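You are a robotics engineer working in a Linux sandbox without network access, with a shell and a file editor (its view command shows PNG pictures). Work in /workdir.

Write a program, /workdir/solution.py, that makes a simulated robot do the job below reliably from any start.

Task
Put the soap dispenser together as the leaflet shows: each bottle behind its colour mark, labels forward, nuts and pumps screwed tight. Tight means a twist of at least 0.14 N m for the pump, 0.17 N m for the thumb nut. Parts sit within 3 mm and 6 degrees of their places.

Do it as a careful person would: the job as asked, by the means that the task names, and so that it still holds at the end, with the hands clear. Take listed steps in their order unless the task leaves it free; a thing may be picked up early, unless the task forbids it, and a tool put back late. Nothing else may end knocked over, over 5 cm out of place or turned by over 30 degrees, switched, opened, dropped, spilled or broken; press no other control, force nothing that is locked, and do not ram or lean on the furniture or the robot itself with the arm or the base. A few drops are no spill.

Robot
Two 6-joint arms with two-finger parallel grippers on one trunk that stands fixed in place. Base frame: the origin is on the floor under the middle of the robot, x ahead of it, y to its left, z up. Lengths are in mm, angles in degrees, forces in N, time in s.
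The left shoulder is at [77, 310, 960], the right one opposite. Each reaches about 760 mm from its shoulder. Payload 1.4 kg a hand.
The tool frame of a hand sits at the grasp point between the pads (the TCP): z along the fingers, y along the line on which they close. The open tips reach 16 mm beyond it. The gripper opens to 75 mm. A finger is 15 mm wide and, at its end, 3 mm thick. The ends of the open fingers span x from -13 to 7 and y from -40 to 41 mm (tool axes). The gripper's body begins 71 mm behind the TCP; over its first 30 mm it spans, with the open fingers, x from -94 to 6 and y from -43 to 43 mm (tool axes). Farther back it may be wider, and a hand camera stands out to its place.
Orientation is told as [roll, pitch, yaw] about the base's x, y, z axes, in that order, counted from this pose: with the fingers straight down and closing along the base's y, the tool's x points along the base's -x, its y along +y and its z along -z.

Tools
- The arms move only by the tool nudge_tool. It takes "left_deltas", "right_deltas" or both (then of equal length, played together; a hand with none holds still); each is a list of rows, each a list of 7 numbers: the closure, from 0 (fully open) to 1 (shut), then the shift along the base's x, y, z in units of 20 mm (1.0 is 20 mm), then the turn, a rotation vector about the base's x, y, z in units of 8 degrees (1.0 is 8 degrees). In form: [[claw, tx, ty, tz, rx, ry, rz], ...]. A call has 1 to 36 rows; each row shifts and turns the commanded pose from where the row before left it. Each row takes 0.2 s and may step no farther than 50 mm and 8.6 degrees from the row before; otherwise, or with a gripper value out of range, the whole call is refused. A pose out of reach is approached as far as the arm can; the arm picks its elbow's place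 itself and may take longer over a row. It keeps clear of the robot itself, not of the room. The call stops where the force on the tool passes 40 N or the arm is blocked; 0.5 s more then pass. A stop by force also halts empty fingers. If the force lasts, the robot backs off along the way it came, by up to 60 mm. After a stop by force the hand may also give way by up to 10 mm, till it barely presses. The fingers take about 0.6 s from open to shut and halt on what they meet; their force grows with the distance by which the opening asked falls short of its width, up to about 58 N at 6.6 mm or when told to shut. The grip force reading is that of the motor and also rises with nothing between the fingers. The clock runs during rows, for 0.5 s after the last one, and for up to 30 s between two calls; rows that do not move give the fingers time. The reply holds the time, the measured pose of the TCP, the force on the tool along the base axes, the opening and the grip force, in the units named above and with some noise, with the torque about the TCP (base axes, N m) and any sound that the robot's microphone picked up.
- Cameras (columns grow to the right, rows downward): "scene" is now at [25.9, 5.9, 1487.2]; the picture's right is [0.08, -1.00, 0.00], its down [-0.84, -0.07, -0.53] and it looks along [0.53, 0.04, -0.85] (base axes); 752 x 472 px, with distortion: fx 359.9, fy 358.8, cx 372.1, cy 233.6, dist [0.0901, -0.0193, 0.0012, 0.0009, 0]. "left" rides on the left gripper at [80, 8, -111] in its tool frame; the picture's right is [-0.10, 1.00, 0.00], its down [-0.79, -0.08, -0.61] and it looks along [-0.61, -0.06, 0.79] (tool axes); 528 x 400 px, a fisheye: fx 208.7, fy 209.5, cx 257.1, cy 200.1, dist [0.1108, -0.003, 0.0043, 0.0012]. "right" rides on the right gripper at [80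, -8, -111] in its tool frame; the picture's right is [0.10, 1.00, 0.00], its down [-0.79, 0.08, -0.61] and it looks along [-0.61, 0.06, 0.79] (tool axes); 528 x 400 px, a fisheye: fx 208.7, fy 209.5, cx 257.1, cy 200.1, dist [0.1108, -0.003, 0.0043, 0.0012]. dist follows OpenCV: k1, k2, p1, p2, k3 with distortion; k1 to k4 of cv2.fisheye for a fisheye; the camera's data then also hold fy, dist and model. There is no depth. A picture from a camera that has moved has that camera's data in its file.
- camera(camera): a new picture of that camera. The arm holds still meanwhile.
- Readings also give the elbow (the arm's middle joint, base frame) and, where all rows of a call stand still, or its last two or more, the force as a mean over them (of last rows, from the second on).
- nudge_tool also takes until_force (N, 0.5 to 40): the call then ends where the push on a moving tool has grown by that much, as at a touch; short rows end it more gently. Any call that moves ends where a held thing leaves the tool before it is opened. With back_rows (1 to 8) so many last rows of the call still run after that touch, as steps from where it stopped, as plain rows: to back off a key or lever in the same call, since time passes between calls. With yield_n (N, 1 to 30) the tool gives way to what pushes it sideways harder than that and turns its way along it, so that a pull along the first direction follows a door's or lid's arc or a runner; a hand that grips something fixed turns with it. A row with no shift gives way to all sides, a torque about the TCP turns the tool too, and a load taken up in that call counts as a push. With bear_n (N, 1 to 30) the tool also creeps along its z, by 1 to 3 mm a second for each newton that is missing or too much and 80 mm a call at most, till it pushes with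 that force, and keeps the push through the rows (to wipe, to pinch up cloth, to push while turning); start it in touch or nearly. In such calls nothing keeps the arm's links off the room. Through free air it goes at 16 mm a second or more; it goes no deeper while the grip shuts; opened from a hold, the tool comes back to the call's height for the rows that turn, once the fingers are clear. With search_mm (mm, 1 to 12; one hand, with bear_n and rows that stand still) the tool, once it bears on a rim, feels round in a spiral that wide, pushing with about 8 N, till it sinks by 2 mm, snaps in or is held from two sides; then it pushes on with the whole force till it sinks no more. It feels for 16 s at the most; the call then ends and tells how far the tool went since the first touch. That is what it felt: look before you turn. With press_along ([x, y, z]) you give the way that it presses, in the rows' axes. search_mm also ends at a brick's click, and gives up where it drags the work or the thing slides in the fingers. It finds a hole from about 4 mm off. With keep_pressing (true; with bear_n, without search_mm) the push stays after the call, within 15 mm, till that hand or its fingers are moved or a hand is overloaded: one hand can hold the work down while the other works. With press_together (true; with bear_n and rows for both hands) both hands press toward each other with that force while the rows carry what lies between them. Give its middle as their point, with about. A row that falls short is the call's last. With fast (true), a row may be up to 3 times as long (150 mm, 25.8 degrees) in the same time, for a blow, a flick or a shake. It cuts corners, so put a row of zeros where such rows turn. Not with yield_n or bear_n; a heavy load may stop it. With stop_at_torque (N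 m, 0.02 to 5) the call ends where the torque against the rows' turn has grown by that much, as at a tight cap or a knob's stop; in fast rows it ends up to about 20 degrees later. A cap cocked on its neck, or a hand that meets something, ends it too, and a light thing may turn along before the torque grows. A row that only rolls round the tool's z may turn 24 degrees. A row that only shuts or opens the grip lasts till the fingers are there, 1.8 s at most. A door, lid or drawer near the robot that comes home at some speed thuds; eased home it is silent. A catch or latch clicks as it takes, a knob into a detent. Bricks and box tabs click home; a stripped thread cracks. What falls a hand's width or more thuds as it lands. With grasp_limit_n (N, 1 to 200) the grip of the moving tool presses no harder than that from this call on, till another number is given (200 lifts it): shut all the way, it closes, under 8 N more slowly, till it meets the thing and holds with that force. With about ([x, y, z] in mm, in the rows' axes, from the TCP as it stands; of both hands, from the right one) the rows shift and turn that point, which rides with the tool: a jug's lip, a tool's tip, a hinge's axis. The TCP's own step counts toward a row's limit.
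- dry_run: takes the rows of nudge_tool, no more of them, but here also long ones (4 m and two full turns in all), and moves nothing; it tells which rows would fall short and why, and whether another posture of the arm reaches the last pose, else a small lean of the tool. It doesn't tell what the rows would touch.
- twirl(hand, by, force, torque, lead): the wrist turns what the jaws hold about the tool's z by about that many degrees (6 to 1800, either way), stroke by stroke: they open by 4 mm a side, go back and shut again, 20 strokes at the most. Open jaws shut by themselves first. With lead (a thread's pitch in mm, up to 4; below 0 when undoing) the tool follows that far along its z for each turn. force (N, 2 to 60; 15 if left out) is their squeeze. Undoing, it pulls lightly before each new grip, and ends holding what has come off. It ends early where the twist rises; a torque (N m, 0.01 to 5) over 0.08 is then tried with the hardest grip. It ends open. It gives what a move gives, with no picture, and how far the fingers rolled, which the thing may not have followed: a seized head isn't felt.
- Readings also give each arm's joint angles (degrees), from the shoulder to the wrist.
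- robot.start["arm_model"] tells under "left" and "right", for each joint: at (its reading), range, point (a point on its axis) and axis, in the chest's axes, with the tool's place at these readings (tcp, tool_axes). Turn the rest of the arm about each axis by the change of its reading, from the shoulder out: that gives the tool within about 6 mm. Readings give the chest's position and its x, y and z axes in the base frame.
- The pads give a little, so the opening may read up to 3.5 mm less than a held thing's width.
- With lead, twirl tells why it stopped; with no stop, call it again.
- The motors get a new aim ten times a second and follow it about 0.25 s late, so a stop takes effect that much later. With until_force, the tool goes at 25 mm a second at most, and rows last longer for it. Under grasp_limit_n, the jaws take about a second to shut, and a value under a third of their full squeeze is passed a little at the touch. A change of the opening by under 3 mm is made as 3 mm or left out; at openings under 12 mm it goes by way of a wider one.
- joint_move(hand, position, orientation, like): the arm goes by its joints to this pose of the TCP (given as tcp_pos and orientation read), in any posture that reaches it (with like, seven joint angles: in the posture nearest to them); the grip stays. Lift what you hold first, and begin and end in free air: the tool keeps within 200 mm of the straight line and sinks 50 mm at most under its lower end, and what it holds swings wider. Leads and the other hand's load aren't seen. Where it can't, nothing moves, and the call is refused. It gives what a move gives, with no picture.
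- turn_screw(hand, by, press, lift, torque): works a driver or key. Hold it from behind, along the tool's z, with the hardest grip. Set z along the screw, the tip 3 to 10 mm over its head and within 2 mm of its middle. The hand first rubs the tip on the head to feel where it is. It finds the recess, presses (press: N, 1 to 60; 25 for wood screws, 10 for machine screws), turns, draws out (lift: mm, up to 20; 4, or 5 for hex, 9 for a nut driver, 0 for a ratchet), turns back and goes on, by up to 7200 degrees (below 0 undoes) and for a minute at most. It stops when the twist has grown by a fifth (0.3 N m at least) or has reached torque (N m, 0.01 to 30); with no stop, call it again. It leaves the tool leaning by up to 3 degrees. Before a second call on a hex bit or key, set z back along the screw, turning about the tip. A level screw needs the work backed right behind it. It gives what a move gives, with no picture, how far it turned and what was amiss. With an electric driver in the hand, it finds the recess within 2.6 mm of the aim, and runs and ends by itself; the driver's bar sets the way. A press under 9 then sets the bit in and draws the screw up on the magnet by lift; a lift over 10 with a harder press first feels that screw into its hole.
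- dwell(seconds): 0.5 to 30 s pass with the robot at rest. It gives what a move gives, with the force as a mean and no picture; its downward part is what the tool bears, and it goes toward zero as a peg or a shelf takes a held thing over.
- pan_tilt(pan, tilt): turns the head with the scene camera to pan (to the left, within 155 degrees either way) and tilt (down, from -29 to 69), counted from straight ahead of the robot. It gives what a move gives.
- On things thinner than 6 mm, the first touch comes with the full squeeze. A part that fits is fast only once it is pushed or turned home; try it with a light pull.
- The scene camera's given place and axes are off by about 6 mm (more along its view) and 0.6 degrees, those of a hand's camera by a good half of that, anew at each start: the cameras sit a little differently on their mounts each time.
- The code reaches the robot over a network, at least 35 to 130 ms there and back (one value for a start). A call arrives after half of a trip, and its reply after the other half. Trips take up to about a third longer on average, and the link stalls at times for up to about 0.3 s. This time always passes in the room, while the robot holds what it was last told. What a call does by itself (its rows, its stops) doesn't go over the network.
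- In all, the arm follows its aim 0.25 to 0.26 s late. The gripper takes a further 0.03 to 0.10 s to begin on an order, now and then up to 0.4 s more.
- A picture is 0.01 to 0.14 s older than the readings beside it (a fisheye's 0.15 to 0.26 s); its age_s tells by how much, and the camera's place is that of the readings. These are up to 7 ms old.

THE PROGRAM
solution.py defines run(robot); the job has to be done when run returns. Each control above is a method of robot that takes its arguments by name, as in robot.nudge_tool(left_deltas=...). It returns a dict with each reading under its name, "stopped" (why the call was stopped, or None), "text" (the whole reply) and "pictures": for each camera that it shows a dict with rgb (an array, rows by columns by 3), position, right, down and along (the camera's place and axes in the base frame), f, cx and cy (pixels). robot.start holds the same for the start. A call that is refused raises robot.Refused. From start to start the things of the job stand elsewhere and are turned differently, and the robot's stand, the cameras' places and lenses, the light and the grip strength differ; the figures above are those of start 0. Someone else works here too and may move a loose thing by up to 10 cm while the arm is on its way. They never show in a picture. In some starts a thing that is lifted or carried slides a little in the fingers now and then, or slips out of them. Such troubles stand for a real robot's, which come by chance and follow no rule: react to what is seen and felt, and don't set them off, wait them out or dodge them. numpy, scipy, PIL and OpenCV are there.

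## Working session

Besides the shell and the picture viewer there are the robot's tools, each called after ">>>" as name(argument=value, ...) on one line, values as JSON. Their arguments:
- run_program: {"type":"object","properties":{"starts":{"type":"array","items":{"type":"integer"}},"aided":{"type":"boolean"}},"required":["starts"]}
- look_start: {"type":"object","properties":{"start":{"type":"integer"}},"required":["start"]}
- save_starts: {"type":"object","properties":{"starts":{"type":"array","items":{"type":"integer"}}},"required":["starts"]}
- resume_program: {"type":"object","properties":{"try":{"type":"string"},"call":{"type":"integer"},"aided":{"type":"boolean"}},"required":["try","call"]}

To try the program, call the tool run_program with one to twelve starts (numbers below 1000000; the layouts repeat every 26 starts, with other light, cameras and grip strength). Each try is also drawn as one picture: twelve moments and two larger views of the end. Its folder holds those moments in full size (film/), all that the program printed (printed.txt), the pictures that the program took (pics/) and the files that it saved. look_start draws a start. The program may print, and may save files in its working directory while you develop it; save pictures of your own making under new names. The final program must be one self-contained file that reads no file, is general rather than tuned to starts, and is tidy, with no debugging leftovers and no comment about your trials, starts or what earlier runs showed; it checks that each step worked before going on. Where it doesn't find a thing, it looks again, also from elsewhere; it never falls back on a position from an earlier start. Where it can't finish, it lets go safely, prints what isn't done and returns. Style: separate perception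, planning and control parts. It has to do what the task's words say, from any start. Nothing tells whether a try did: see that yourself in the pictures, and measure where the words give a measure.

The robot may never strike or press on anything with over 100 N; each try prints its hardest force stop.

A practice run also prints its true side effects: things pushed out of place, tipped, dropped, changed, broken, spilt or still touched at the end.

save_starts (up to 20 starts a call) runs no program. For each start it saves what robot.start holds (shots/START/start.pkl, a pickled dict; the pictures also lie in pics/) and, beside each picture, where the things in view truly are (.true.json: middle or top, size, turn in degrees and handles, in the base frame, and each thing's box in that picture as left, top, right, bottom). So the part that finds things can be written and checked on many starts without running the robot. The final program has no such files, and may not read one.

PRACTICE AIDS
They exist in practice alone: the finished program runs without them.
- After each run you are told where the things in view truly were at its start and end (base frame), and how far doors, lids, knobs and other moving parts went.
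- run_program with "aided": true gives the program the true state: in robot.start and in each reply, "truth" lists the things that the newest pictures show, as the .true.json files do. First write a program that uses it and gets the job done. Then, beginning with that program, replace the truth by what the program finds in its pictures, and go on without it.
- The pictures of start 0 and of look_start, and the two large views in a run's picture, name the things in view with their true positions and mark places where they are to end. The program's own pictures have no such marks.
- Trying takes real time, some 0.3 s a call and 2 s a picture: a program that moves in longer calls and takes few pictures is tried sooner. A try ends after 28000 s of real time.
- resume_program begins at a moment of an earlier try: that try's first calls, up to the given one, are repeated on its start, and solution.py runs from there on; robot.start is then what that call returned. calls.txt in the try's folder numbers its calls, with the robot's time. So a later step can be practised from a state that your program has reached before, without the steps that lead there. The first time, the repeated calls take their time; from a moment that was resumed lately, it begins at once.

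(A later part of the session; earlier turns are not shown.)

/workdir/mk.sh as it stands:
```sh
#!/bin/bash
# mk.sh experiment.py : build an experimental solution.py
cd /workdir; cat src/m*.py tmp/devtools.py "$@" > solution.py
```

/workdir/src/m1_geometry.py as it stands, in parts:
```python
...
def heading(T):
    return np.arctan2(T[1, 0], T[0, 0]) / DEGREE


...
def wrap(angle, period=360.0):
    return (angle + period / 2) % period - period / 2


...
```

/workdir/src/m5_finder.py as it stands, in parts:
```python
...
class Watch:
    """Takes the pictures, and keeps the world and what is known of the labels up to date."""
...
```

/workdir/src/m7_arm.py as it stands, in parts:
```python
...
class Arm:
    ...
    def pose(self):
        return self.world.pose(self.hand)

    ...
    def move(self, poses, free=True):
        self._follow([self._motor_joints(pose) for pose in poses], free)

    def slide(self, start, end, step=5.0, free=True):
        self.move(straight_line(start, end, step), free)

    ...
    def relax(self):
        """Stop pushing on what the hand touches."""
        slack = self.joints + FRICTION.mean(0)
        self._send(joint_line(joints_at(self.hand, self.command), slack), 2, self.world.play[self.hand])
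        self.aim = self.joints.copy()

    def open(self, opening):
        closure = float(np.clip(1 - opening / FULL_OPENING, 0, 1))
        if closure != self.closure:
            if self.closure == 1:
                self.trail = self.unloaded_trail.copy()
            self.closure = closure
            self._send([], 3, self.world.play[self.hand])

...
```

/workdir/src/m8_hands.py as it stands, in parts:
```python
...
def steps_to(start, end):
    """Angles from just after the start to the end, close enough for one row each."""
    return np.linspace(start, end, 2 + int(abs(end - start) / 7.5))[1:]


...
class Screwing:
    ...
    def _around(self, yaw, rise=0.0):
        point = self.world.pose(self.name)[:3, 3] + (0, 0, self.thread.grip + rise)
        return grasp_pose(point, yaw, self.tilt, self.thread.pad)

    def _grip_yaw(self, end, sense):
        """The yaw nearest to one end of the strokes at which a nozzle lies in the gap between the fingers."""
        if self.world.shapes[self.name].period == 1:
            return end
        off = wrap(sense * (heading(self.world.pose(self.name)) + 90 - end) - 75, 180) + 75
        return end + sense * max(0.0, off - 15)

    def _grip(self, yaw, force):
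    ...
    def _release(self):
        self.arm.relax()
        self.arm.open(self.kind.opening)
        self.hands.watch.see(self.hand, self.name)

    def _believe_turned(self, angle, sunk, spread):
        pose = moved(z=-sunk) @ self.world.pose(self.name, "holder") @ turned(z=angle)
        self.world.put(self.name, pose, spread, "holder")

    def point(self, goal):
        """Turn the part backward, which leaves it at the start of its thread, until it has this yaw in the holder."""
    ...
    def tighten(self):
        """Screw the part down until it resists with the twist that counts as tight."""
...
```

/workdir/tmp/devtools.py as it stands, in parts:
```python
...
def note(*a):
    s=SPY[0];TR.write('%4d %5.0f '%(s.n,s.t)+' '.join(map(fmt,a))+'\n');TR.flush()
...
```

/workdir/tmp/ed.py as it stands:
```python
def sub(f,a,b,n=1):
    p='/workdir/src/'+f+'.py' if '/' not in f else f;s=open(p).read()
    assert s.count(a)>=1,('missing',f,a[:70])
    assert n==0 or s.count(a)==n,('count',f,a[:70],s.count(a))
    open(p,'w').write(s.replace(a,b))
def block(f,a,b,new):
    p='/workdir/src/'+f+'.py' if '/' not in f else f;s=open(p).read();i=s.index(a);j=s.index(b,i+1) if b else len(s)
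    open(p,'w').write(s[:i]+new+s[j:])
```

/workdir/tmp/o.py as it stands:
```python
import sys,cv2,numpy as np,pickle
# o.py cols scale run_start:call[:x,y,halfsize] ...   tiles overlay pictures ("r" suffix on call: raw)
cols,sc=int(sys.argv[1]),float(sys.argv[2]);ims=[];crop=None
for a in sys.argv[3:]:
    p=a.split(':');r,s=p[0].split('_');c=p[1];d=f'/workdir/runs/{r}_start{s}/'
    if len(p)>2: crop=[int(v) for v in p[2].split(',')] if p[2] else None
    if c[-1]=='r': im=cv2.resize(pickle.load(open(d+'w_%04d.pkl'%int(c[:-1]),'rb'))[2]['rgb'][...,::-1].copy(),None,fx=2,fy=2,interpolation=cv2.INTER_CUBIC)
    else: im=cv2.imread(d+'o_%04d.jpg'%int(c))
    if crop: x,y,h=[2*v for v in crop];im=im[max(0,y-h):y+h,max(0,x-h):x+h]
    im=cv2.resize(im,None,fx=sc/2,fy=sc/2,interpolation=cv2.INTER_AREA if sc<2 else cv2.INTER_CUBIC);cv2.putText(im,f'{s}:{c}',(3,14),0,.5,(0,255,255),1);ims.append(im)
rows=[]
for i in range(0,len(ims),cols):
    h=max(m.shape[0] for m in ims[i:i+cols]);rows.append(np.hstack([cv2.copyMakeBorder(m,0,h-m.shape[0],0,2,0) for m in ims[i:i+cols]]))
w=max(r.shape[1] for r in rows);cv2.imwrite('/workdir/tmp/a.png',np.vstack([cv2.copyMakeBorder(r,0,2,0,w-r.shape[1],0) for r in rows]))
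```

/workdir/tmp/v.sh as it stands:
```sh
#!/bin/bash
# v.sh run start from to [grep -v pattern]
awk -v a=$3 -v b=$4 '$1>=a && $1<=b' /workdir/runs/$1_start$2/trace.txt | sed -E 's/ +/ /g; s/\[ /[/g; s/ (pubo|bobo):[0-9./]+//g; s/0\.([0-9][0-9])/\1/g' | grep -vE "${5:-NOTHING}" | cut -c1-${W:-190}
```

```bash
cd /workdir; W=175 tmp/v.sh 027 42 548 645 "settle| see |travel|line_up|slide miss|shut_on" | cut -c1-150;  W=175 tmp/v.sh 027 45 569 660 | grep "stroke\| pump on" | cut -c1-150
```

```text
 548 1255 second pump on holder T(-4.8 18.7 108 y-53 t0) err(-0.5 -0.7 0.6 y3 l0) 
 548 1255 point second pump left 10
 553 1277 second pump on holder T(-4.8 18.7 108 y-53 t0) err(0.1 -0.5 -0.0 y3 l0) 
 555 1280 second pump on holder T(-4.8 18.7 108 y-53 t0) err(0.3 -0.5 -0.0 y2 l0) 
 557 1286 opening 28.9
 559 1288 second pump on holder T(-4.8 18.7 109 y-49 t0) err(3.8 -2.5 -1.0 y41 l0) 
 561 1290 second pump on holder T(-3.9 17.6 109 y-49 t1) err(3.9 -2.2 -0.4 y46 l1) 
 563 1292 second pump on holder T(-3.9 17.6 109 y-49 t1) err(4.7 -2.5 -0.0 y52 l1) 
 564 1296 stroke left to 0.0 of 230.0 twists [01] free 08 h 6.49
 567 1299 second pump on holder T(-6.4 21.9 108 y-89 t0) err(2.0 -3.5 0.1 y36 l1) 
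 567 1299 tighten second pump left 10
 570 1309 second pump on holder T(-6.4 21.9 108 y-89 t0) err(1.6 -3.5 -0.2 y36 l1) 
 572 1314 opening 28.9
 575 1323 stroke left to 0.0 of 230.0 twists [-03, -01, -03] free 07 h 3.94
 578 1326 second pump on holder T(4.5 20.6 107 y72 t0) err(0.9 2.4 -0.9 y29 l0) 
 581 1335 second pump on holder T(4.5 20.6 107 y72 t0) err(0.8 1.9 -1.0 y24 l0) 
 583 1340 clear
 589 1354 second pump on holder T(5.5 20.5 107 y75 t0) err(-0.2 2.0 -1.0 y21 l0) 
 589 1354 second pump on holder T(5.5 20.5 107 y75 t0) err(-0.2 2.0 -1.0 y21 l0) 
 589 1354 tighten second pump left 10
 593 1366 second pump on holder T(5.5 20.5 107 y75 t0) err(-0.2 2.0 -1.0 y20 l0) 
 595 1369 second pump on holder T(5.5 20.5 107 y75 t0) err(-0.1 2.0 -0.9 y20 l0) 
 597 1374 opening 29.1
 599 1381 stroke left to 0.0 of 230.0 twists [01, 01] free 09 h 2.59
 602 1384 second pump on holder T(-5.4 21.8 105 y-88 t0) err(0.0 -0.0 -0.2 y1 l0) 
 605 1393 second pump on holder T(-5.4 21.8 105 y-88 t0) err(-0.2 -0.4 -0.5 y3 l0) 
 607 1398 opening 29.1
 617 1413 stroke left to 0.0 of 230.0 twists [-04, -02, -03, -02, -05, -01, -03, -0.0, -01, -01] free 08 h 97
 620 1416 second pump on holder T(4.9 23.6 104 y103 t0) err(0.4 -0.3 -0.8 y2 l0) 
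 623 1425 second pump on holder T(4.9 23.6 104 y103 t0) err(0.4 -0.2 -0.7 y2 l0) 
 625 1430 opening 29.1
 639 1450 stroke left to 4.18 of 230.0 twists [01, -02, -02, 01, -03, -0.0, -0.0, 01, -02, -06, 09, 0.2, 44, 36] free 08 h -11
 642 1453 second pump on holder T(-4.8 18.7 102 y-55 t0) err(0.4 0.3 0.2 y-2 l0) 
 643 1456 == done screw the second pump on T(-4.8 18.7 102 y-55 t0) err(0.4 0.3 0.2 y-2 l0) | holder T(327.0 98.0 798 y7 t0) err(-3.7 2.4 0.0 y-0 l0)
 643 1456 == screw the third pump on
 643 1456 plan third pump right tilt 25.0 cost 67
 643 1456 take third pump
 643 1456 grip third pump
 569 1314 second pump on holder T(-2.8 17.8 108 y-33 t0) err(0.7 -0.2 0.5 y2 l1) 
 574 1336 second pump on holder T(-2.8 17.8 108 y-33 t0) err(0.7 0.2 0.4 y0 l1) 
 576 1340 second pump on holder T(-2.8 17.8 108 y-33 t0) err(0.8 0.3 0.4 y0 l0) 
 580 1347 second pump on holder T(-2.8 17.8 109 y-28 t0) err(2.2 -0.8 -0.1 y18 l0) 
 582 1349 second pump on holder T(-2.8 17.8 109 y-28 t0) err(3.3 -1.0 -0.2 y29 l0) 
 583 1352 stroke left to 0.0 of 230.0 twists [-04] free 06 h 6.45
 586 1355 second pump on holder T(-5.1 19.4 108 y-64 t0) err(1.7 -1.3 0.2 y24 l0) 
 590 1367 second pump on holder T(-5.1 19.4 108 y-64 t0) err(1.6 -1.3 0.2 y25 l0) 
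 595 1381 stroke left to 0.0 of 230.0 twists [02, -02, -01] free 06 h 4.35
 598 1384 second pump on holder T(4.6 22.0 107 y95 t0) err(0.3 2.7 -0.4 y22 l0) 
 602 1395 second pump on holder T(4.6 22.0 107 y95 t0) err(0.1 2.7 -0.5 y24 l0) 
 606 1408 stroke left to 0.0 of 230.0 twists [02, 01] free 08 h 2.82
 609 1411 second pump on holder T(-5.3 20.4 105 y-73 t0) err(0.4 -0.2 -0.0 y4 l0) 
 613 1422 second pump on holder T(-5.3 20.4 105 y-73 t0) err(0.3 -0.4 -0.1 y4 l0) 
 623 1441 stroke left to 0.0 of 230.0 twists [02, -02, 01, 0.0, -03, 01, 0.0, -01] free 08 h 1.29
 626 1444 second pump on holder T(4.3 24.0 104 y114 t0) err(1.2 -0.1 -0.4 y-6 l0) 
 629 1452 second pump on holder T(4.3 24.0 104 y114 t0) err(1.2 -0.1 -0.5 y-5 l0) 
 645 1477 stroke left to 0.0 of 230.0 twists [-01, 0.0, -02, -01, 0.0, -01, -01, 0.0, -01, 09, 23, 33, 21, 17] free 08 h 07
 648 1480 second pump on holder T(-3.8 17.6 102 y-35 t0) err(1.1 0.1 0.4 y1 l0) 
 652 1492 second pump on holder T(-3.8 17.6 102 y-35 t0) err(0.9 0.1 0.3 y1 l0) 
 656 1500 stroke left to 186.71 of 230.0 twists [41, 31] free 08 h 33
 659 1503 second pump on holder T(-3.8 17.6 102 y-35 t0) err(0.6 0.3 0.5 y-1 l0) 
 660 1506 == done screw the second pump on T(-3.8 17.6 102 y-35 t0) err(0.6 0.3 0.5 y-1 l0) | holder T(352.0 107.0 798 y-9 t0) err(-5.5 3.1 0.0 y0 l0)
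 660 1506 == screw the third pump on
```

```bash
cd /workdir; cat ck.sh; ls runs/027_start45/ck_*| tr '\n' ' '; python3 - <<'E'
exec(open('/workdir/tmp/ed.py').read())
block('src/m8_hands.py','    def point(self, goal):','    def tighten(self):','''    def point(self, goal):
        """Raise a part that has not been turned yet clear of its thread, and set it back with this yaw in the holder."""
        world, hands, hand, name = self.world, self.hands, self.hand, self.name
        for _ in range(2):
            start = world.pose(name, "holder")
            turn = wrap(goal - heading(start))
            if abs(turn) < 4:
                return
            self._grip(self._grip_yaw(self.last, 1) if turn > 0 else self._grip_yaw(self.first, -1), self.kind.force)
            turn = np.clip(self.yaw + turn, self.last, self.first) - self.yaw
            self.arm.relax()
            self.arm.slide(self._around(self.yaw), self._around(self.yaw, 12), 3, free=False)
            hands.watch.see(hand, name);note('TZ',self.arm.twist)
            self.arm.move([self._around(self.yaw + t, 12) for t in steps_to(0, turn)], free=False)
            hands.watch.see(hand, name);note('TZ',self.arm.twist)
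            self.yaw += turn
            self.arm.slide(self._around(self.yaw, 12), self._around(self.yaw, -3), 3, free=False)
            self._believe_turned(turn, 0, (0.5, 0.5, 0.5, 0.5, 0.5, 4))
            self._release()

''')
E
cat > tmp/e18.py <<'E'
TRIES=1;FROM=9;UNTIL=10
_see=Watch.see
def see(s,h,*a):
    o=_see(s,h,*a);note('   tcp',s.world.pose(h,'holder')[:3,3]);return o
Watch.see=see
E
./ck.sh runs/027_start45/ck_0529.pkl; ./mk.sh tmp/blob.py tmp/e18.py
```

```text
#!/bin/bash
# ck.sh checkpoint.pkl -> tmp/blob.py
python3 -c "
import base64,zlib,sys
print('BLOB=',repr(base64.b64encode(zlib.compress(open('$1','rb').read()))))" > /workdir/tmp/blob.py
runs/027_start45/ck_0000.pkl runs/027_start45/ck_0013.pkl runs/027_start45/ck_0029.pkl runs/027_start45/ck_0056.pkl runs/027_start45/ck_0082.pkl runs/027_start45/ck_0108.pkl runs/027_start45/ck_0131.pkl runs/027_start45/ck_0252.pkl runs/027_start45/ck_0381.pkl runs/027_start45/ck_0529.pkl runs/027_start45/ck_0660.pkl runs/027_start45/ck_0784.pkl runs/027_start45/ck_0814.pkl 
```

>>> resume_program(try="runs/027_start45", call=529, aided=true)

```text
start 45: the program ran to its end; ended at 1332 s after 45 calls; force stops 0; side effects: none; picture: runs/031_start45/film.png
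truly, at the start (base frame, mm): dispenser holder middle [370.0, 117.0, 798.0], turned -17.0 degrees; shampoo refill bottle middle [502.0, 428.0, 806.0], turned -85.0 degrees; conditioner refill bottle middle [433.0, 515.0, 806.0], turned -23.0 degrees; body wash refill bottle middle [398.0, 419.0, 806.0], turned -85.0 degrees; lock plate middle [354.0, -56.0, 763.0], turned 0.0 degrees; drip pan middle [306.0, 480.0, 757.0], turned 116.0 degrees; pump middle [500.0, -50.0, 813.0], turned -90.0 degrees; pump middle [500.0, -120.0, 813.0], turned -90.0 degrees; pump middle [501.0, -190.0, 813.0], turned -90.0 degrees; thumb nut middle [335.0, -162.0, 756.0], turned -72.0 degrees; thumb nut middle [396.0, -157.0, 756.0], turned -24.0 degrees; pump board middle [391.0, -121.0, 780.0], turned -90.0 degrees; bottle board middle [393.0, 474.0, 744.0], turned -85.0 degrees
truly, at the end (base frame, mm): dispenser holder middle [352.0, 107.0, 798.0], turned -9.0 degrees; shampoo refill bottle middle [300.0, 138.0, 809.0], turned -10.0 degrees; conditioner refill bottle middle [355.0, 129.0, 809.0], turned -9.0 degrees; body wash refill bottle middle [410.0, 120.0, 809.0], turned -11.0 degrees; lock plate middle [354.0, 128.0, 845.0], turned -9.0 degrees; drip pan middle [306.0, 480.0, 757.0], turned 116.0 degrees; pump middle [500.0, -50.0, 813.0], turned -90.0 degrees; pump middle [408.0, 115.0, 842.0], turned -23.0 degrees; pump middle [352.0, 125.0, 858.0], turned -40.0 degrees; thumb nut middle [248.0, 146.0, 854.0], turned -66.0 degrees; thumb nut middle [462.0, 112.0, 854.0], turned -15.0 degrees; note block middle [258.0, 685.0, 780.0], turned -86.0 degrees; steel cup middle [258.0, 780.0, 777.0], turned -90.0 degrees; bottle board middle [393.0, 474.0, 744.0],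 turned -85.0 degrees; green caddy middle [435.0, 730.0, 772.0], turned -90.0 degrees
Could not screw the second pump on: the second pump is not where it was.
Not done: screw the second pump on
```

```bash
cd /workdir; W=170 tmp/v.sh 031 45 548 9999 "END|tcp" | cut -c1-170; python3 tmp/o.py 3 1.0 031_45:566 031_45:568 031_45:574 2>&1 | tail -1; ls runs/031_start45/o_* | tail -8 | tr '\n' ' '
```

```text
 548 1267 see r holder:75/41/73 plate:71/58/68 pan:86/1.00/83 fipu:67/87/64 sepu:64/72/61 thpu:81/33/76 orbo:77/67/76 grbo:58/13/06 whbo:81/54/79 finu:82/1.00/79 senu:71/
 548 1267 second pump on right T(-2.8 17.8 160 y-30 t1) err(0.2 -0.6 0.5 y-0 l0) grip [7. 0. 20.1 113.3 -108.4 -29.6] 
 549 1270 slide miss [1.2 -1.1 1.2] [0.3 -0.2 -0. ] F [-0.4 1. 1.5]
 549 1270 feed right second pump
 549 1270 line_up right second pump 1.0 second pump holder
 550 1273 settle miss [-0.4 0. 0.5] [0.4 -0.2 -0. ]
 551 1273 see r holder:73/45/70 plate:75/58/71 pan:86/1.00/84 fipu:66/82/65 sepu:61/60/59 thpu:84/13/81 orbo:77/67/74 grbo:62/14/02 whbo:68/31/60 finu:79/1.00/78 senu:68/
 551 1273 second pump on right T(-3.0 18.8 123 y-30 t0) err(-0.0 -1.0 0.3 y0 l1) grip [7.1 0. 20.1 113.1 -108.6 -29.5] 
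 552 1277 slide miss [0.3 -0.1 8.9] [0.1 -0. 0.1] F [1.3 -0.1 8.2]
 553 1277 see r holder:72/46/69 plate:77/57/70 pan:86/1.00/84 fipu:62/71/59 sepu:66/60/63 orbo:79/68/78 grbo:58/14/02 whbo:67/16/11 finu:76/1.00/73 senu:70/1.00/69
 553 1277 second pump on right T(-4.0 18.6 109 y-30 t1) err(0.8 -0.6 0.2 y0 l1) grip [6.9 0. 20.1 113.2 -109. -29.1] 
 553 1277 leave_on_thread right second pump 0 0
 553 1277 let_go right second pump holder
 557 1283 see r holder:76/43/75 plate:74/56/70 pan:86/1.00/83 fipu:64/86/61 sepu:72/88/71 thpu:78/27/72 orbo:77/67/76 grbo:59/13/03 whbo:70/13/05 finu:78/1.00/77 senu:71/
 557 1283 second pump on holder T(-3.8 17.6 108 y-30 t0) err(0.9 -0.1 0.5 y2 l1) 
 557 1283 point second pump left 10
 557 1283 travel left
 562 1305 see l holder:79/40/79 plate:70/47/68 fipu:65/98/56 sepu:64/94/54 thpu:73/87/73 orbo:73/28/67 finu:78/48/71 senu:81/1.00/80
 562 1305 second pump on holder T(-3.8 17.6 108 y-30 t0) err(1.1 0.3 0.2 y2 l0) 
 562 1305 line_up left left 2.2 second pump
 563 1308 settle miss [0.3 -0.2 -0.7] [0.2 -0.2 -0.3]
 564 1308 see l holder:80/40/80 plate:71/46/69 fipu:64/98/55 sepu:62/94/50 thpu:74/87/73 orbo:73/27/65 whbo:77/10/70 finu:75/40/67 senu:82/1.00/81
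 564 1308 second pump on holder T(-3.8 17.6 108 y-30 t0) err(1.2 0.4 0.2 y1 l0) 
 565 1312 slide miss [-0.7 -1. 1.2] [-0.2 -0. -0.2] F [0.2 0. 1.5]
 565 1312 shut_on left second pump 35
 566 1313 opening 28.6
 568 1316 slide miss [-0.5 -1.4 -0.4] [0.1 0.1 0.2] F [0.1 0. -2.4]
 569 1316 see l holder:80/38/75 plate:75/41/73 fipu:65/96/54 !sepu:18/70/12 thpu:71/87/67 orbo:79/29/78 grbo:51/10/35 whbo:73/11/50 finu:83/61/77 senu:82/1.00/81
 569 1316 second pump on holder T(-2.8 17.8 119 y-30 t0) err(0.2 0.2 -10.8 y1 l0) 
 569 1316 TROUBLE in see the second pump is not where it was
 569 1316 clear
 574 1332 == FAILED screw the second pump on T(-2.8 17.8 118 y-31 t8) err(0.2 0.2 -9.8 y2 l0) | holder T(352.0 107.0 798 y-9 t0) err(-5.5 2.9 0.0 y0 l0)

runs/031_start45/o_0546.jpg runs/031_start45/o_0548.jpg runs/031_start45/o_0551.jpg runs/031_start45/o_0553.jpg runs/031_start45/o_0557.jpg runs/031_start45/o_0562.jpg runs/031_start45/o_0564.jpg runs/031_start45/o_0569.jpg 
```

```bash
cd /workdir; n=$(grep "== put the drip" runs/027_start48/trace.txt | awk '{print $1}'); W=170 tmp/v.sh 027 48 $n 9999 "END|settle| see |travel|line_up" | cut -c1-140 | head -44; W=170 tmp/v.sh 027 42 130 150 "settle| see |travel|line_up" | cut -c1-140 | head -16
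```

```text
 741 1672 JOINTMOVE
 741 1672 == done screw the third pump on T(-57.4 16.1 102 y-13 t0) err(0.5 0.6 0.4 y2 l0) | holder T(359.0 101.0 798 y-7 t0) err(-8.0 -2.5 
 741 1672 == put the drip pan in
 741 1672 plan pan left tilt 0.0 cost 0.0
 741 1672 take pan
 741 1672 grip pan
 745 1683 pan on None T(-95.7 287.5 17 y-113 t0) err(1.7 0.0 0.5 y-1 l0) 
 747 1686 pan on None T(-95.7 287.5 17 y-113 t0) err(1.7 0.1 0.5 y-1 l0) 
 748 1688 slide miss [1.6 -0.8 -0.7] [0.1 -0.2 -0.6] F [0. 0. 2.5]
 748 1688 shut_on left pan 25
 749 1690 opening 39.4
 749 1690 lift left pan
 753 1694 pan on left T(-93.8 287.7 53 y-114 t1) err(2.2 -0.1 1.1 y-0 l1) grip [1. 0. 26. 0.2 179.8 1.2] 
 753 1694 bring left pan
 756 1707 pan on left T(6.6 -53.6 74 y179 t17) err(-1.3 0.1 0.2 y0 l16) grip [0.8 -0.1 26.4 0.3 179.5 0.9] 
 757 1710 slide miss [0.4 -0.7 2.6] [-0.3 -0.2 -0.2] F [-0.1 -0.1 1.1]
 759 1713 pan on left T(5.1 -33.6 41 y179 t17) err(-0.6 0.2 0.2 y0 l16) grip [0.6 -0. 26.8 0.2 179.3 0.9] 
 760 1716 slide miss [-0.4 -2. 6.3] [-0.5 -0.2 -0.5] F [-0.7 -0.2 2.7]
 761 1719 slide miss [10.7 1.6 2.3] [-0.3 -1.3 -0.3] F [6.2 -1.6 1.9]
 762 1720 slide miss [5.8 -2.2 8.8] [0. -1.4 -0.4] F [-4.1 2.9 2.4]
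 763 1723 slide miss [3.5 15.9 7.7] [2.7 0.2 0.1] F [-2.2 7.6 1.1]
 764 1723 pan on left T(-0.6 -36.3 27 y-180 t20) err(-0.8 -0.7 -0.0 y0 l19) grip [0.7 -0.2 26.7 0.2 179.1 0.4] 
 764 1723 let_go left pan holder
 768 1729 pan on holder T(0.2 -34.2 20 y-180 t0) err(-1.2 2.4 0.7 y-1 l1) 
 771 1738 pan on holder T(0.2 -34.2 20 y-180 t0) err(-1.1 1.6 1.2 y-1 l3) 
 771 1738 TROUBLE in fit_pan it does not lie in its rim
 771 1738 clear
 775 1750 pan on holder T(0.2 -34.2 20 y-180 t0) err(-1.1 1.5 1.2 y-1 l3) 
 775 1750 pan on holder T(0.2 -34.2 20 y-180 t0) err(-1.1 1.4 1.1 y-1 l3) 
 775 1750 plan pan left tilt 16.0 cost 0.0
 775 1750 take pan
 775 1750 grip pan
 779 1763 pan on holder T(0.2 -34.2 20 y-180 t0) err(-1.3 1.6 1.0 y-1 l3) 
 781 1767 pan on holder T(0.2 -34.2 20 y-180 t0) err(-1.3 1.7 0.9 y-1 l2) 
 783 1770 JOINTMOVE
 783 1770 slide miss [0.2 -1.2 9.8] [-0.1 -0.1 -0.3] F [1.2 -3.1 7.8]
 783 1770 shut_on left pan 25
 784 1774 TROUBLE in shut_on the fingers did not close on the pan
 784 1774 clear
 790 1790 pan on holder T(1.4 -28.0 23 y-180 t7) err(-2.5 -4.5 -2.1 y-1 l2) 
 790 1790 pan on holder T(1.4 -28.0 23 y-180 t7) err(-2.5 -4.6 -2.1 y-1 l2) 
 790 1790 == done put the drip pan in T(1.4 -28.0 23 y-180 t7) err(-2.5 -4.6 -2.1 y-1 l2) | holder T(359.0 101.0 798 y-7 t0) err(-7.9 -2.1 0
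 790 1790 == check the dispenser
 791 1790 holder on None T(359.0 101.0 798 y-7 t0) err(-7.9 -2.1 0.0 y0 l0) 
 133 322 plate on holder T(-1.4 21.3 105 y0 t0) err(0.8 0.1 -0.8 y-0 l0) 
 133 322 == done put the lock plate on T(-1.4 21.3 105 y0 t0) err(0.8 0.1 0.0 y-0 l0) | holder T(327.0 98.0 798 y7 t0) err(-3.3 2.2 0.0 y0 l
 133 322 == screw the first nut on
 133 322 plan first nut right tilt 0.0 cost 0.0
 133 322 take first nut
 133 322 grip first nut
 139 343 first nut on None T(32.3 -319.3 16 y-95 t0) err(-79.1 45.2 0.5 y-0 l0) 
 139 343 clear
 143 355 first nut on None T(32.3 -319.3 16 y-95 t0) err(-79.1 45.2 0.5 y-0 l0) 
 143 355 search first nut True T(32.3 -319.3 16 y-95 t0) err(0.9 0.9 0.5 y-0 l0)
 143 355 first nut on None T(32.3 -319.3 16 y-95 t0) err(0.8 0.9 0.5 y-0 l0) 
 143 355 plan first nut right tilt 0.0 cost 0.0
 143 355 take first nut
 143 355 grip first nut
 146 366 first nut on None T(32.3 -319.3 16 y-95 t0) err(0.9 0.7 0.5 y-0 l0) 
 149 371 first nut on None T(32.3 -319.3 16 y-95 t0) err(0.9 0.8 0.5 y-0 l0) 
```

```bash
cd /workdir; wc -l src/*.py; cat src/m1_geometry.py src/m2_shapes.py
```

```text
   185 src/m1_geometry.py
   249 src/m2_shapes.py
   181 src/m3_vision.py
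   273 src/m4_world.py
   253 src/m5_finder.py
   284 src/m6_plan.py
   148 src/m7_arm.py
   357 src/m8_hands.py
   339 src/m9_job.py
  2269 total
"""Put the soap dispenser together.

The file has four parts: geometry, perception, control and planning. Lengths are in mm, angles
in degrees, and a pose is a 4 x 4 matrix.

Perception matches outline models of the parts to the pictures. One Kalman filter holds the
parts' poses together with the errors of both arms and all three cameras, so every picture also
calibrates the robot. Control moves the soft arms with their joint friction allowed for. Planning
picks grasps and places within reach, goes through the leaflet's steps and checks each of them.
"""
import contextlib
import copy
from collections import namedtuple

import cv2
import numpy as np


class Trouble(Exception):
    """A step did not work out."""


# ==================================================================================================
# Geometry
# ==================================================================================================

AXES = np.eye(3)
DEGREE = np.pi / 180


def rotation(vector):
    return cv2.Rodrigues(np.asarray(vector, float) * DEGREE)[0]


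def turn_vector(R):
    return cv2.Rodrigues(np.ascontiguousarray(R[:3, :3]))[0].ravel() / DEGREE


def frame(R=AXES, t=(0, 0, 0)):
    T = np.eye(4)
    T[:3, :3], T[:3, 3] = R, t
    return T


def moved(x=0.0, y=0.0, z=0.0):
    return frame(t=(x, y, z))


def turned(x=0.0, y=0.0, z=0.0):
    return frame(rotation((x, y, z)))


def upright(x, y, z, yaw=0.0):
    return frame(rotation((0, 0, yaw)), (x, y, z))


def inverse(T):
    return frame(T[:3, :3].T, -T[:3, :3].T @ T[:3, 3])


def carry(T, points):
    return np.asarray(points, float) @ T[:3, :3].T + T[:3, 3]


def blend(A, B, share):
    """The pose that lies this share of the way from A to B."""
    R = rotation(share * turn_vector(B[:3, :3] @ A[:3, :3].T)) @ A[:3, :3]
    return frame(R, A[:3, 3] + share * (B[:3, 3] - A[:3, 3]))


def about(point, T):
    """A turn made about a point instead of the origin."""
    return moved(*point) @ T @ inverse(moved(*point))


def heading(T):
    return np.arctan2(T[1, 0], T[0, 0]) / DEGREE


def lean(T):
    """The angle between a pose's z axis and the vertical."""
    return np.arccos(min(1.0, abs(T[2, 2]))) / DEGREE


def wrap(angle, period=360.0):
    return (angle + period / 2) % period - period / 2


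def length(v):
    return np.linalg.norm(v, axis=-1)


def grid(*axes):
    return np.stack(np.meshgrid(*axes, indexing="ij"), -1).reshape(-1, len(axes)).astype(float)


def eased(count):
    """Shares of a move, one for each row, that start and end gently."""
    t = np.arange(1, count + 1) / count
    return 0.4 * t + 0.6 * t * t * (3 - 2 * t)


# The six joints are: swing, shoulder, elbow, wrist pitch, wrist roll and spin.
SIDE = {"left": 1.0, "right": -1.0}
LOWEST = np.array([-140.0, -88, 30, -88, -88, -118])
HIGHEST = np.array([140.0, 118, 172, 88, 88, 118])
LINKS = (((0, 0, 0), 2, 0), ((20, 0, 0), 1, 0), ((0, 0, 264), 1, -90),
         ((245, 0, 60), 1, -90), ((0, 0, -74), 0, 0), ((0, 0, 0), 2, 0))
MASSES = ((1, 1.4, (0, 0, 130)), (2, 1.0, (120, 0, 50)), (3, 0.45, (0, 0, -55)), (5, 1.0, (-5, 0, -65)))
DOWN = frame(np.diag([-1.0, 1.0, -1.0]))
TOOL = moved(-44, 0, -166.3) @ DOWN


def shoulder(hand):
    return np.array([60.0, 300 * SIDE[hand], 960.0])


def bearing(hand, point):
    """The direction in which a point lies from a shoulder."""
    x, y = np.subtract(point[:2], shoulder(hand)[:2])
    return np.arctan2(y, x) / DEGREE


def nearest_hand(point):
    return "left" if point[1] > 0 else "right"


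def link_frames(hand, joints):
    frames = [moved(*shoulder(hand))]
    for (offset, axis, zero), angle in zip(LINKS, joints):
        frames.append(frames[-1] @ frame(rotation(AXES[axis] * (angle + zero)), offset))
    return frames[1:]


def tool_at(hand, joints):
    return link_frames(hand, joints)[-1] @ TOOL


def joints_at(hand, pose):
    """The joint angles for a tool pose. Out of reach, the elbow's angle falls below its range."""
    wrist = moved(*-shoulder(hand)) @ pose @ inverse(TOOL)
    swing = np.arctan2(wrist[1, 3], wrist[0, 3]) / DEGREE
    B = turned(z=-swing) @ wrist
    pitch, roll, spin = np.array([np.arctan2(B[0, 2], B[2, 2]), np.arcsin(np.clip(-B[1, 2], -1, 1)),
                                  np.arctan2(B[1, 0], B[1, 1])]) / DEGREE
    x, _, z = B[:3, 3] - (20, 0, 0) + rotation((0, pitch, 0)) @ (0, 0, 74)
    upper, fore = 264.0, np.hypot(245, 60)
    bend = np.arccos(np.clip((x * x + z * z - upper ** 2 - fore ** 2) / (2 * upper * fore), -1, 1))
    lift = (np.arctan2(x, z) - np.arctan2(fore * np.sin(bend), upper + fore * np.cos(bend))) / DEGREE
    elbow = (bend + np.arctan2(60, 245)) / DEGREE
    return np.array([swing, lift, elbow, pitch - lift - elbow + 180, roll, spin])


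def joint_axes(frames):
    """A point on each joint's axis, and its direction."""
    return (np.array([T[:3, 3] for T in frames]),
            np.array([T[:3, link[1]] for T, link in zip(frames, LINKS)]))


def weight_torques(frames):
    """The torque (N m) that the arm's own weight puts on each joint."""
    points, axes = joint_axes(frames)
    torques = np.zeros(6)
    for link, mass, middle in MASSES:
        lever = carry(frames[link], middle) - points
        torques[:link + 1] += (mass * 9.81e-3 * (lever[:, 0] * axes[:, 1] - lever[:, 1] * axes[:, 0]))[:link + 1]
    return torques


def joint_room(joints):
    """How far the joint nearest to an end of its range is from that end."""
    return min((joints - LOWEST).min(), (HIGHEST - joints).min())


def orientation(tool):
    """A tool's roll, pitch and yaw as the robot tells them."""
    R = tool @ DOWN
    return np.array([np.arctan2(R[2, 1], R[2, 2]) / DEGREE, -np.arcsin(R[2, 0]) / DEGREE, heading(R)])


def read_pose(reply, hand):
    roll, pitch, yaw = reply[hand + "_orientation"]
    return moved(*reply[hand + "_tcp_pos"]) @ turned(z=yaw) @ turned(y=pitch) @ turned(x=roll) @ DOWN


# ==================================================================================================
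# Perception: what the parts look like
# ==================================================================================================

TABLE = 740.0                               # height of the table top
BOARD = (110.0, 160.0, 9.0)                 # half sizes and thickness of the two boards
BASE = (120.0, 62.0, 12.0)                  # the same of the holder's base; its front is its -y side
ROW, PITCH, POST = 22.0, 56.0, 108.0        # y of the row of pockets, their spacing, x of the posts
POCKET, WALL_TOP = 25.3, 39.2               # half width and height of a pocket
POST_TOP, STUD_TOP = 103.0, 116.5
PAN_Y, RIM = -33.0, (81.2, 21.3, 16.0)      # middle, inner half sizes and top of the drip pan's rim
BOTTLE_HALF, SHOULDER, NECK, BOTTLE_TOP = 23.8, 89.8, 10.8, 114.4
PLATE = (118.9, 21.0, 4.0)
NUT, NUT_TOP = 12.2, 15.2
PAN = (79.7, 19.6, 17.0)
COLLAR, COLLAR_TOP, PUMP_TOP, TUBE = 14.8, 20.7, 44.6, 60.0   # counted from the collar's lower rim
RAILS, RACK_TOP = 21.0, 81.0                # heights over the table at which plate and pumps wait

FINGER_LINES = (((7.6, 1.35, 15.8), (8.0, 6.6, -14.5), (8.05, 23.5, -55.2), (7.3, 24.2, -61.6),
                 (-42.8, 1.3, -27.0), (-6.35, -0.7, 13.3)),
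                ((7.5, 2.2, 15.3), (8.15, 7.1, -14.5), (7.5, 22.8, -50.9), (4.5, 25.0, -66.5),
                 (-43.7, 1.7, -28.0), (-3.7, -0.5, 15.1)))


class Shape:
    """A part as sample points on its edges, and as solids that hide what lies behind them.

    An edge sample has a tangent, the normals of its two faces (zero for an edge that shows from
    every side), a rounding radius, a weight, and a weight for when it shows as a mere crease.
    The patches are points that show the part's paint. A turn by the period leaves its outline alike.
    """

    def __init__(self, spacing, paint=None, patches=None, period=360.0):
        self.spacing, self.paint, self.patches, self.period = spacing, paint, patches, period
        self.boxes, self.cylinders = [], []
        self.rows = np.zeros((0, 15))
        self.details = slice(0)       # the samples that show only from near by

    def _add(self, points, *columns):
        one = np.ones((len(points), 1))
        self.rows = np.vstack([self.rows, np.hstack([points] + [one * c for c in columns])])

    def _shares(self, span, least=1):
        count = max(least, round(span / self.spacing))
        return (np.arange(count)[:, None] + 0.5) / count

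    def line(self, a, b, weight=1.0, faces=np.zeros((2, 3)), radius=0.0, crease=1.0, trim=1.5):
        a, b, trim = np.array(a, float), np.array(b, float), trim + radius
        tangent, span = (b - a) / length(b - a), length(b - a) - 2 * trim
        self._add(a + tangent * (trim + span * self._shares(span)), tangent, *faces, radius, weight, crease)

    def rectangle(self, x0, x1, y0, y1, z, weight=1.0, up=0, **style):
        corners = [(x0, y0, z), (x1, y0, z), (x1, y1, z), (x0, y1, z), (x0, y0, z)]
        for a, b, side in zip(corners, corners[1:], (-AXES[1], AXES[0], AXES[1], -AXES[0])):
            self.line(a, b, weight, (side * abs(up), AXES[2] * up), **style)

    def circle(self, x, y, size, z, weight=1.0, up=0, radius=0.0, crease=1.0):
        angles = 2 * np.pi * self._shares(4 * np.pi * size, 10)
        out = np.hstack([np.cos(angles), np.sin(angles), 0 * angles])
        self._add(size * out + (x, y, z), np.cross(AXES[2], out), out * abs(up), AXES[2] * up,
                  radius, weight, crease)

    def box(self, x0, x1, y0, y1, z0, z1):
        self.boxes.append(np.array([(x0, y0, z0), (x1, y1, z1)]))

    def block(self, x0, x1, y0, y1, z0, z1, foot=1.0, **style):
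        self.box(x0, x1, y0, y1, z0, z1)
        self.rectangle(x0, x1, y0, y1, z1, 1.0, 1, **style)
        self.rectangle(x0, x1, y0, y1, z0, foot, -1, **style)
        if z1 - z0 > 20:
            for x, side_x in ((x0, -AXES[0]), (x1, AXES[0])):
                for y, side_y in ((y0, -AXES[1]), (y1, AXES[1])):
                    self.line((x, y, z0), (x, y, z1), 1.0, (side_x, side_y), **style)

    def cylinder(self, x, y, size, z0, z1, weight=1.0):
        self.cylinders.append((x, y, size, z0, z1))
        points = (x, y, z0 + 1) + AXES[2] * (z1 - z0 - 2) * self._shares(2 * (z1 - z0 - 2))
        for sense in (-1, 1):
            self._add(points, sense * AXES[2], np.zeros(6), -size, weight, 1.0)

    def edges(self, eye):
        """The points, tangents and weights of the edges that show from this place."""
        points, tangents, A, B = (self.rows[:, i:i + 3] for i in (0, 3, 6, 9))
        radius, weight, crease = self.rows[:, 12:].T
        cores = points - radius[:, None] * (A + B)
        sight = eye - cores
        out = np.cross(tangents, sight)
        distance = length(out) + 1e-9
        out *= (np.where((out * (A + B)).sum(1) < 0, -1, 1) / distance)[:, None]
        inward = np.cross(out, tangents)
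        inward *= np.sign((inward * sight).sum(1))[:, None]
        near = np.minimum(abs(radius) / distance, 0.9)[:, None]
        out = out * np.sqrt(1 - near ** 2) + near * inward
        a, b = (A * sight).sum(1) > 0, (B * sight).sum(1) > 0
        seen = cores + abs(radius)[:, None] * np.where((a & b)[:, None], (A + B) * 0.707, out)
        weight = weight * np.where(A.any(1), np.where(a & b, crease, a | b), distance > 1.3 * abs(radius))
        weight[self.details] *= length(eye) < 330
        keep = (weight > 0) & ~self.hides(eye, np.where((radius < 0)[:, None], seen, points))
        return seen[keep], tangents[keep], weight[keep]

    def hides(self, eye, points, grow=-0.15):
        """Which of the sight lines from the eye to these points pass through the part."""
        rays = points - eye
        rays = np.where(abs(rays) < 1e-9, 1e-9, rays)
        hidden = np.zeros(len(points), bool)
        for low, high in self.boxes:
            a, b = (low - grow - eye) / rays, (high + grow - eye) / rays
            enter, leave = np.minimum(a, b).max(1), np.maximum(a, b).min(1)
            hidden |= (enter < leave) & (leave > 0) & (enter < 1)
        flat = (rays[:, :2] ** 2).sum(1)
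        for x, y, size, z0, z1 in self.cylinders:
            off = eye[:2] - (x, y)
            along = rays[:, :2] @ off
            root = np.sqrt(np.maximum(along ** 2 - flat * (off @ off - (size + grow) ** 2), 0))
            a, b = (z0 - grow - eye[2]) / rays[:, 2], (z1 + grow - eye[2]) / rays[:, 2]
            enter = np.maximum((-along - root) / flat, np.minimum(a, b))
            leave = np.minimum((root - along) / flat, np.maximum(a, b))
            hidden |= (enter < leave) & (leave > 0) & (enter < 1)
        return hidden

    def gap(self, points):
        """How far these points lie outside the part (negative: inside)."""
        gaps = [np.full(len(points), np.inf)]
        beyond = [np.maximum(low - points, points - high) for low, high in self.boxes]
        beyond += [np.c_[length(points[:, :2] - (x, y)) - size, np.maximum(z0 - points[:, 2], points[:, 2] - z1)]
                   for x, y, size, z0, z1 in self.cylinders]
        gaps += [length(np.maximum(d, 0)) + np.minimum(d.max(1), 0) for d in beyond]
        return np.min(gaps, 0)


def holder_shape():
    shape = Shape(4, "grey", grid(np.linspace(-100, 100, 4), [-48, -20, 54], [BASE[2]]))
    floor, x, y = 10.7, 84.65, 28.7
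    shape.block(-118.55, 118.55, -60.4, 60.4, 0, floor, foot=0.5, crease=0.7)
    shape.rectangle(-x, x, ROW - y, ROW + y, WALL_TOP, 0.5)
    shape.rectangle(-RIM[0], RIM[0], PAN_Y - RIM[1], PAN_Y + RIM[1], RIM[2] - 1, 0.3)
    for middle in (-PITCH, 0, PITCH):
        shape.rectangle(middle - POCKET, middle + POCKET, ROW - POCKET, ROW + POCKET, WALL_TOP)
    for side in (-1, 1):
        shape.box(-x, x, *sorted((ROW + side * POCKET, ROW + side * y)), floor, WALL_TOP)
        shape.box(-x, x, *sorted(PAN_Y + side * (RIM[1] + np.array([0, 3]))), floor, RIM[2] - 1)
        shape.box(*sorted((side * RIM[0], side * x)), PAN_Y - RIM[1], PAN_Y + RIM[1], floor, RIM[2] - 1)
        for wall in ((POCKET, PITCH - POCKET), (PITCH + POCKET, x)):
            shape.box(*sorted(side * np.array(wall)), ROW - y, ROW + y, floor, WALL_TOP)
        for corner in (ROW - y, ROW + y):
            shape.line((side * x, corner, floor), (side * x, corner, WALL_TOP), 0.5)
        for size, z0, z1 in ((5.9, floor, POST_TOP), (2.65, POST_TOP, STUD_TOP)):
            shape.cylinder(side * POST, ROW, size, z0, z1, 0.5)
            shape.circle(side * POST, ROW, size, z1)
        shape.circle(side * POST, ROW, 5.9, floor)
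    return shape


def bottle_shape(paint):
    shape, half = Shape(3, paint, grid([-15, 15], [-15, 15], [SHOULDER - 8, SHOULDER]), 90), BOTTLE_HALF
    shape.block(-half, half, -half, half, 0.55, SHOULDER, radius=4.2, crease=0.25)
    shape.cylinder(0, 0, NECK, SHOULDER, BOTTLE_TOP)
    shape.circle(0, 0, NECK, BOTTLE_TOP, 0.7, 1, crease=0.6)
    shape.circle(0, 0, 7.8, BOTTLE_TOP)
    shape.circle(0, 0, NECK, SHOULDER, 0.4)
    return shape


def plate_shape():
    shape, (x, y, z) = Shape(3, "grey", grid([-88, -28, 28, 88], [-10, 10], [PLATE[2]]), 180), PLATE
    shape.box(-x, x, -y, y, 0, z)
    shape.rectangle(-x, x, -y, y, z)
    for middle, size in ((-POST, 3.5), (-PITCH, 12.3), (0, 12.3), (PITCH, 12.3), (POST, 3.5)):
        shape.circle(middle, 0, size, z)
    return shape


def nut_shape():
    shape = Shape(2.5, "brass", grid([-5, 5], [-5, 5], [NUT_TOP - 2]), 1)
    shape.cylinder(0, 0, NUT, 3.9, NUT_TOP)
    shape.circle(0, 0, NUT, NUT_TOP)
    shape.circle(0, 0, NUT, 3.9, 0.5)
    shape.circle(0, 0, 3.0, NUT_TOP)
    shape.cylinder(0, 0, 7.0, 0, 3.9, 0.5)
    shape.circle(0, 0, 7.0, 0, 0.5, -1)
    return shape


def pan_shape():
    shape, (x, y, z) = Shape(3, "black", grid(np.linspace(-68, 68, 5), [-9, 9], [PAN[2] - 4]), 180), PAN
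    shape.rectangle(-x, x, -y, y, z, 1.0, 1, crease=0, trim=5)
    shape.rectangle(-x, x, -y, y, 2.2, 0.4, -1, crease=0, trim=5)
    shape.box(-x, x, -y, y, 2.2, 12)
    shape.details = slice(len(shape.rows), None)
    for side in (-1, 1):
        shape.box(-x, x, *sorted((side * (y - 2), side * y)), 12, z)
        for rib in np.arange(-60, 61, 20) + side:
            shape.line((rib, -13, 12.7), (rib, 13, 12.7), 1.5, (side * AXES[0], side * AXES[0]))
    return shape


def pump_shape():
    """The nozzle points along -y."""
    shape = Shape(2.5, "black", grid([-6, 6], [-6, 6], [6, 12]))
    shape.cylinder(0, 0, 2.4, -TUBE, 0, 0.5)
    shape.cylinder(0, 0, COLLAR, 0, COLLAR_TOP)
    shape.circle(0, 0, COLLAR, 0, 1.0, -1)
    shape.circle(0, 0, COLLAR, COLLAR_TOP, 1.0, 1, radius=1.0, crease=0.3)
    shape.cylinder(0, 0, 5.0, COLLAR_TOP, 34.7)
    shape.cylinder(0, 0, 9.8, 34.7, PUMP_TOP)
    shape.circle(0, 0, 9.8, 34.7, 1.0, -1, radius=1.0, crease=0.3)
    shape.circle(0, 0, 9.8, PUMP_TOP, 1.0, 1, radius=1.0, crease=0.5)
    shape.block(-3.05, 3.05, -25.5, -8.8, 37, 44, radius=0.8, crease=0.3)
    return shape


def board_shape(rack=False):
    patches = grid([-85, 0, 85], [-135, -45, 45, 135], [BOARD[2]])
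    shape, (x, y, z) = Shape(8, "grey", patches, 360 if rack else 180), BOARD
    shape.block(-x, x, -y, y, 0, z, foot=0.5, radius=2.5, crease=0.5)
    if rack:
        shape.block(-99.8, 99.8, 94.5, 134.5, 75.8, RACK_TOP, foot=0.5)
        shape.box(-99.8, -95, 94.5, 134.5, z, 75.8)
        shape.box(95, 99.8, 94.5, 134.5, z, 75.8)
    return shape


MARKS = {"orange bottle": -PITCH, "green bottle": PITCH, "white bottle": 0.0}     # x of each colour mark
NUTS, PUMPS = ("first nut", "second nut"), ("first pump", "second pump", "third pump")
THINGS = {                # the shape of each thing and the heights at which it may stand (None: on the ground)
    "holder": (holder_shape(), (TABLE,)),
    "pump board": (board_shape(rack=True), (TABLE,)),
    "bottle board": (board_shape(), (TABLE,)),
    "plate": (plate_shape(), (TABLE + RAILS, None)),
    "pan": (pan_shape(), (None,)),
    **{name: (pump_shape(), (TABLE + RACK_TOP,)) for name in PUMPS},
    **{name: (bottle_shape(name.split()[0]), (None,)) for name in MARKS},
    **{name: (nut_shape(), (None,)) for name in NUTS}}


def finger_corners(hand, opening):
    """Both fingers' outlines as the hand's camera sees them, in the tool frame."""
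    return [(np.array(corners) + (0, opening / 2, 0)) * (1, side * SIDE[hand], 1)
            for corners, side in zip(FINGER_LINES, (-1, 1))]


def finger_shape(hand, opening):
    shape = Shape(2.5)
    for corners in finger_corners(hand, opening):
        for i in (0, 1, 2, 4) if opening > 25 else (0, 1, 2):
            shape.line(corners[i], corners[i + 1], trim=1.0)
    return shape
```

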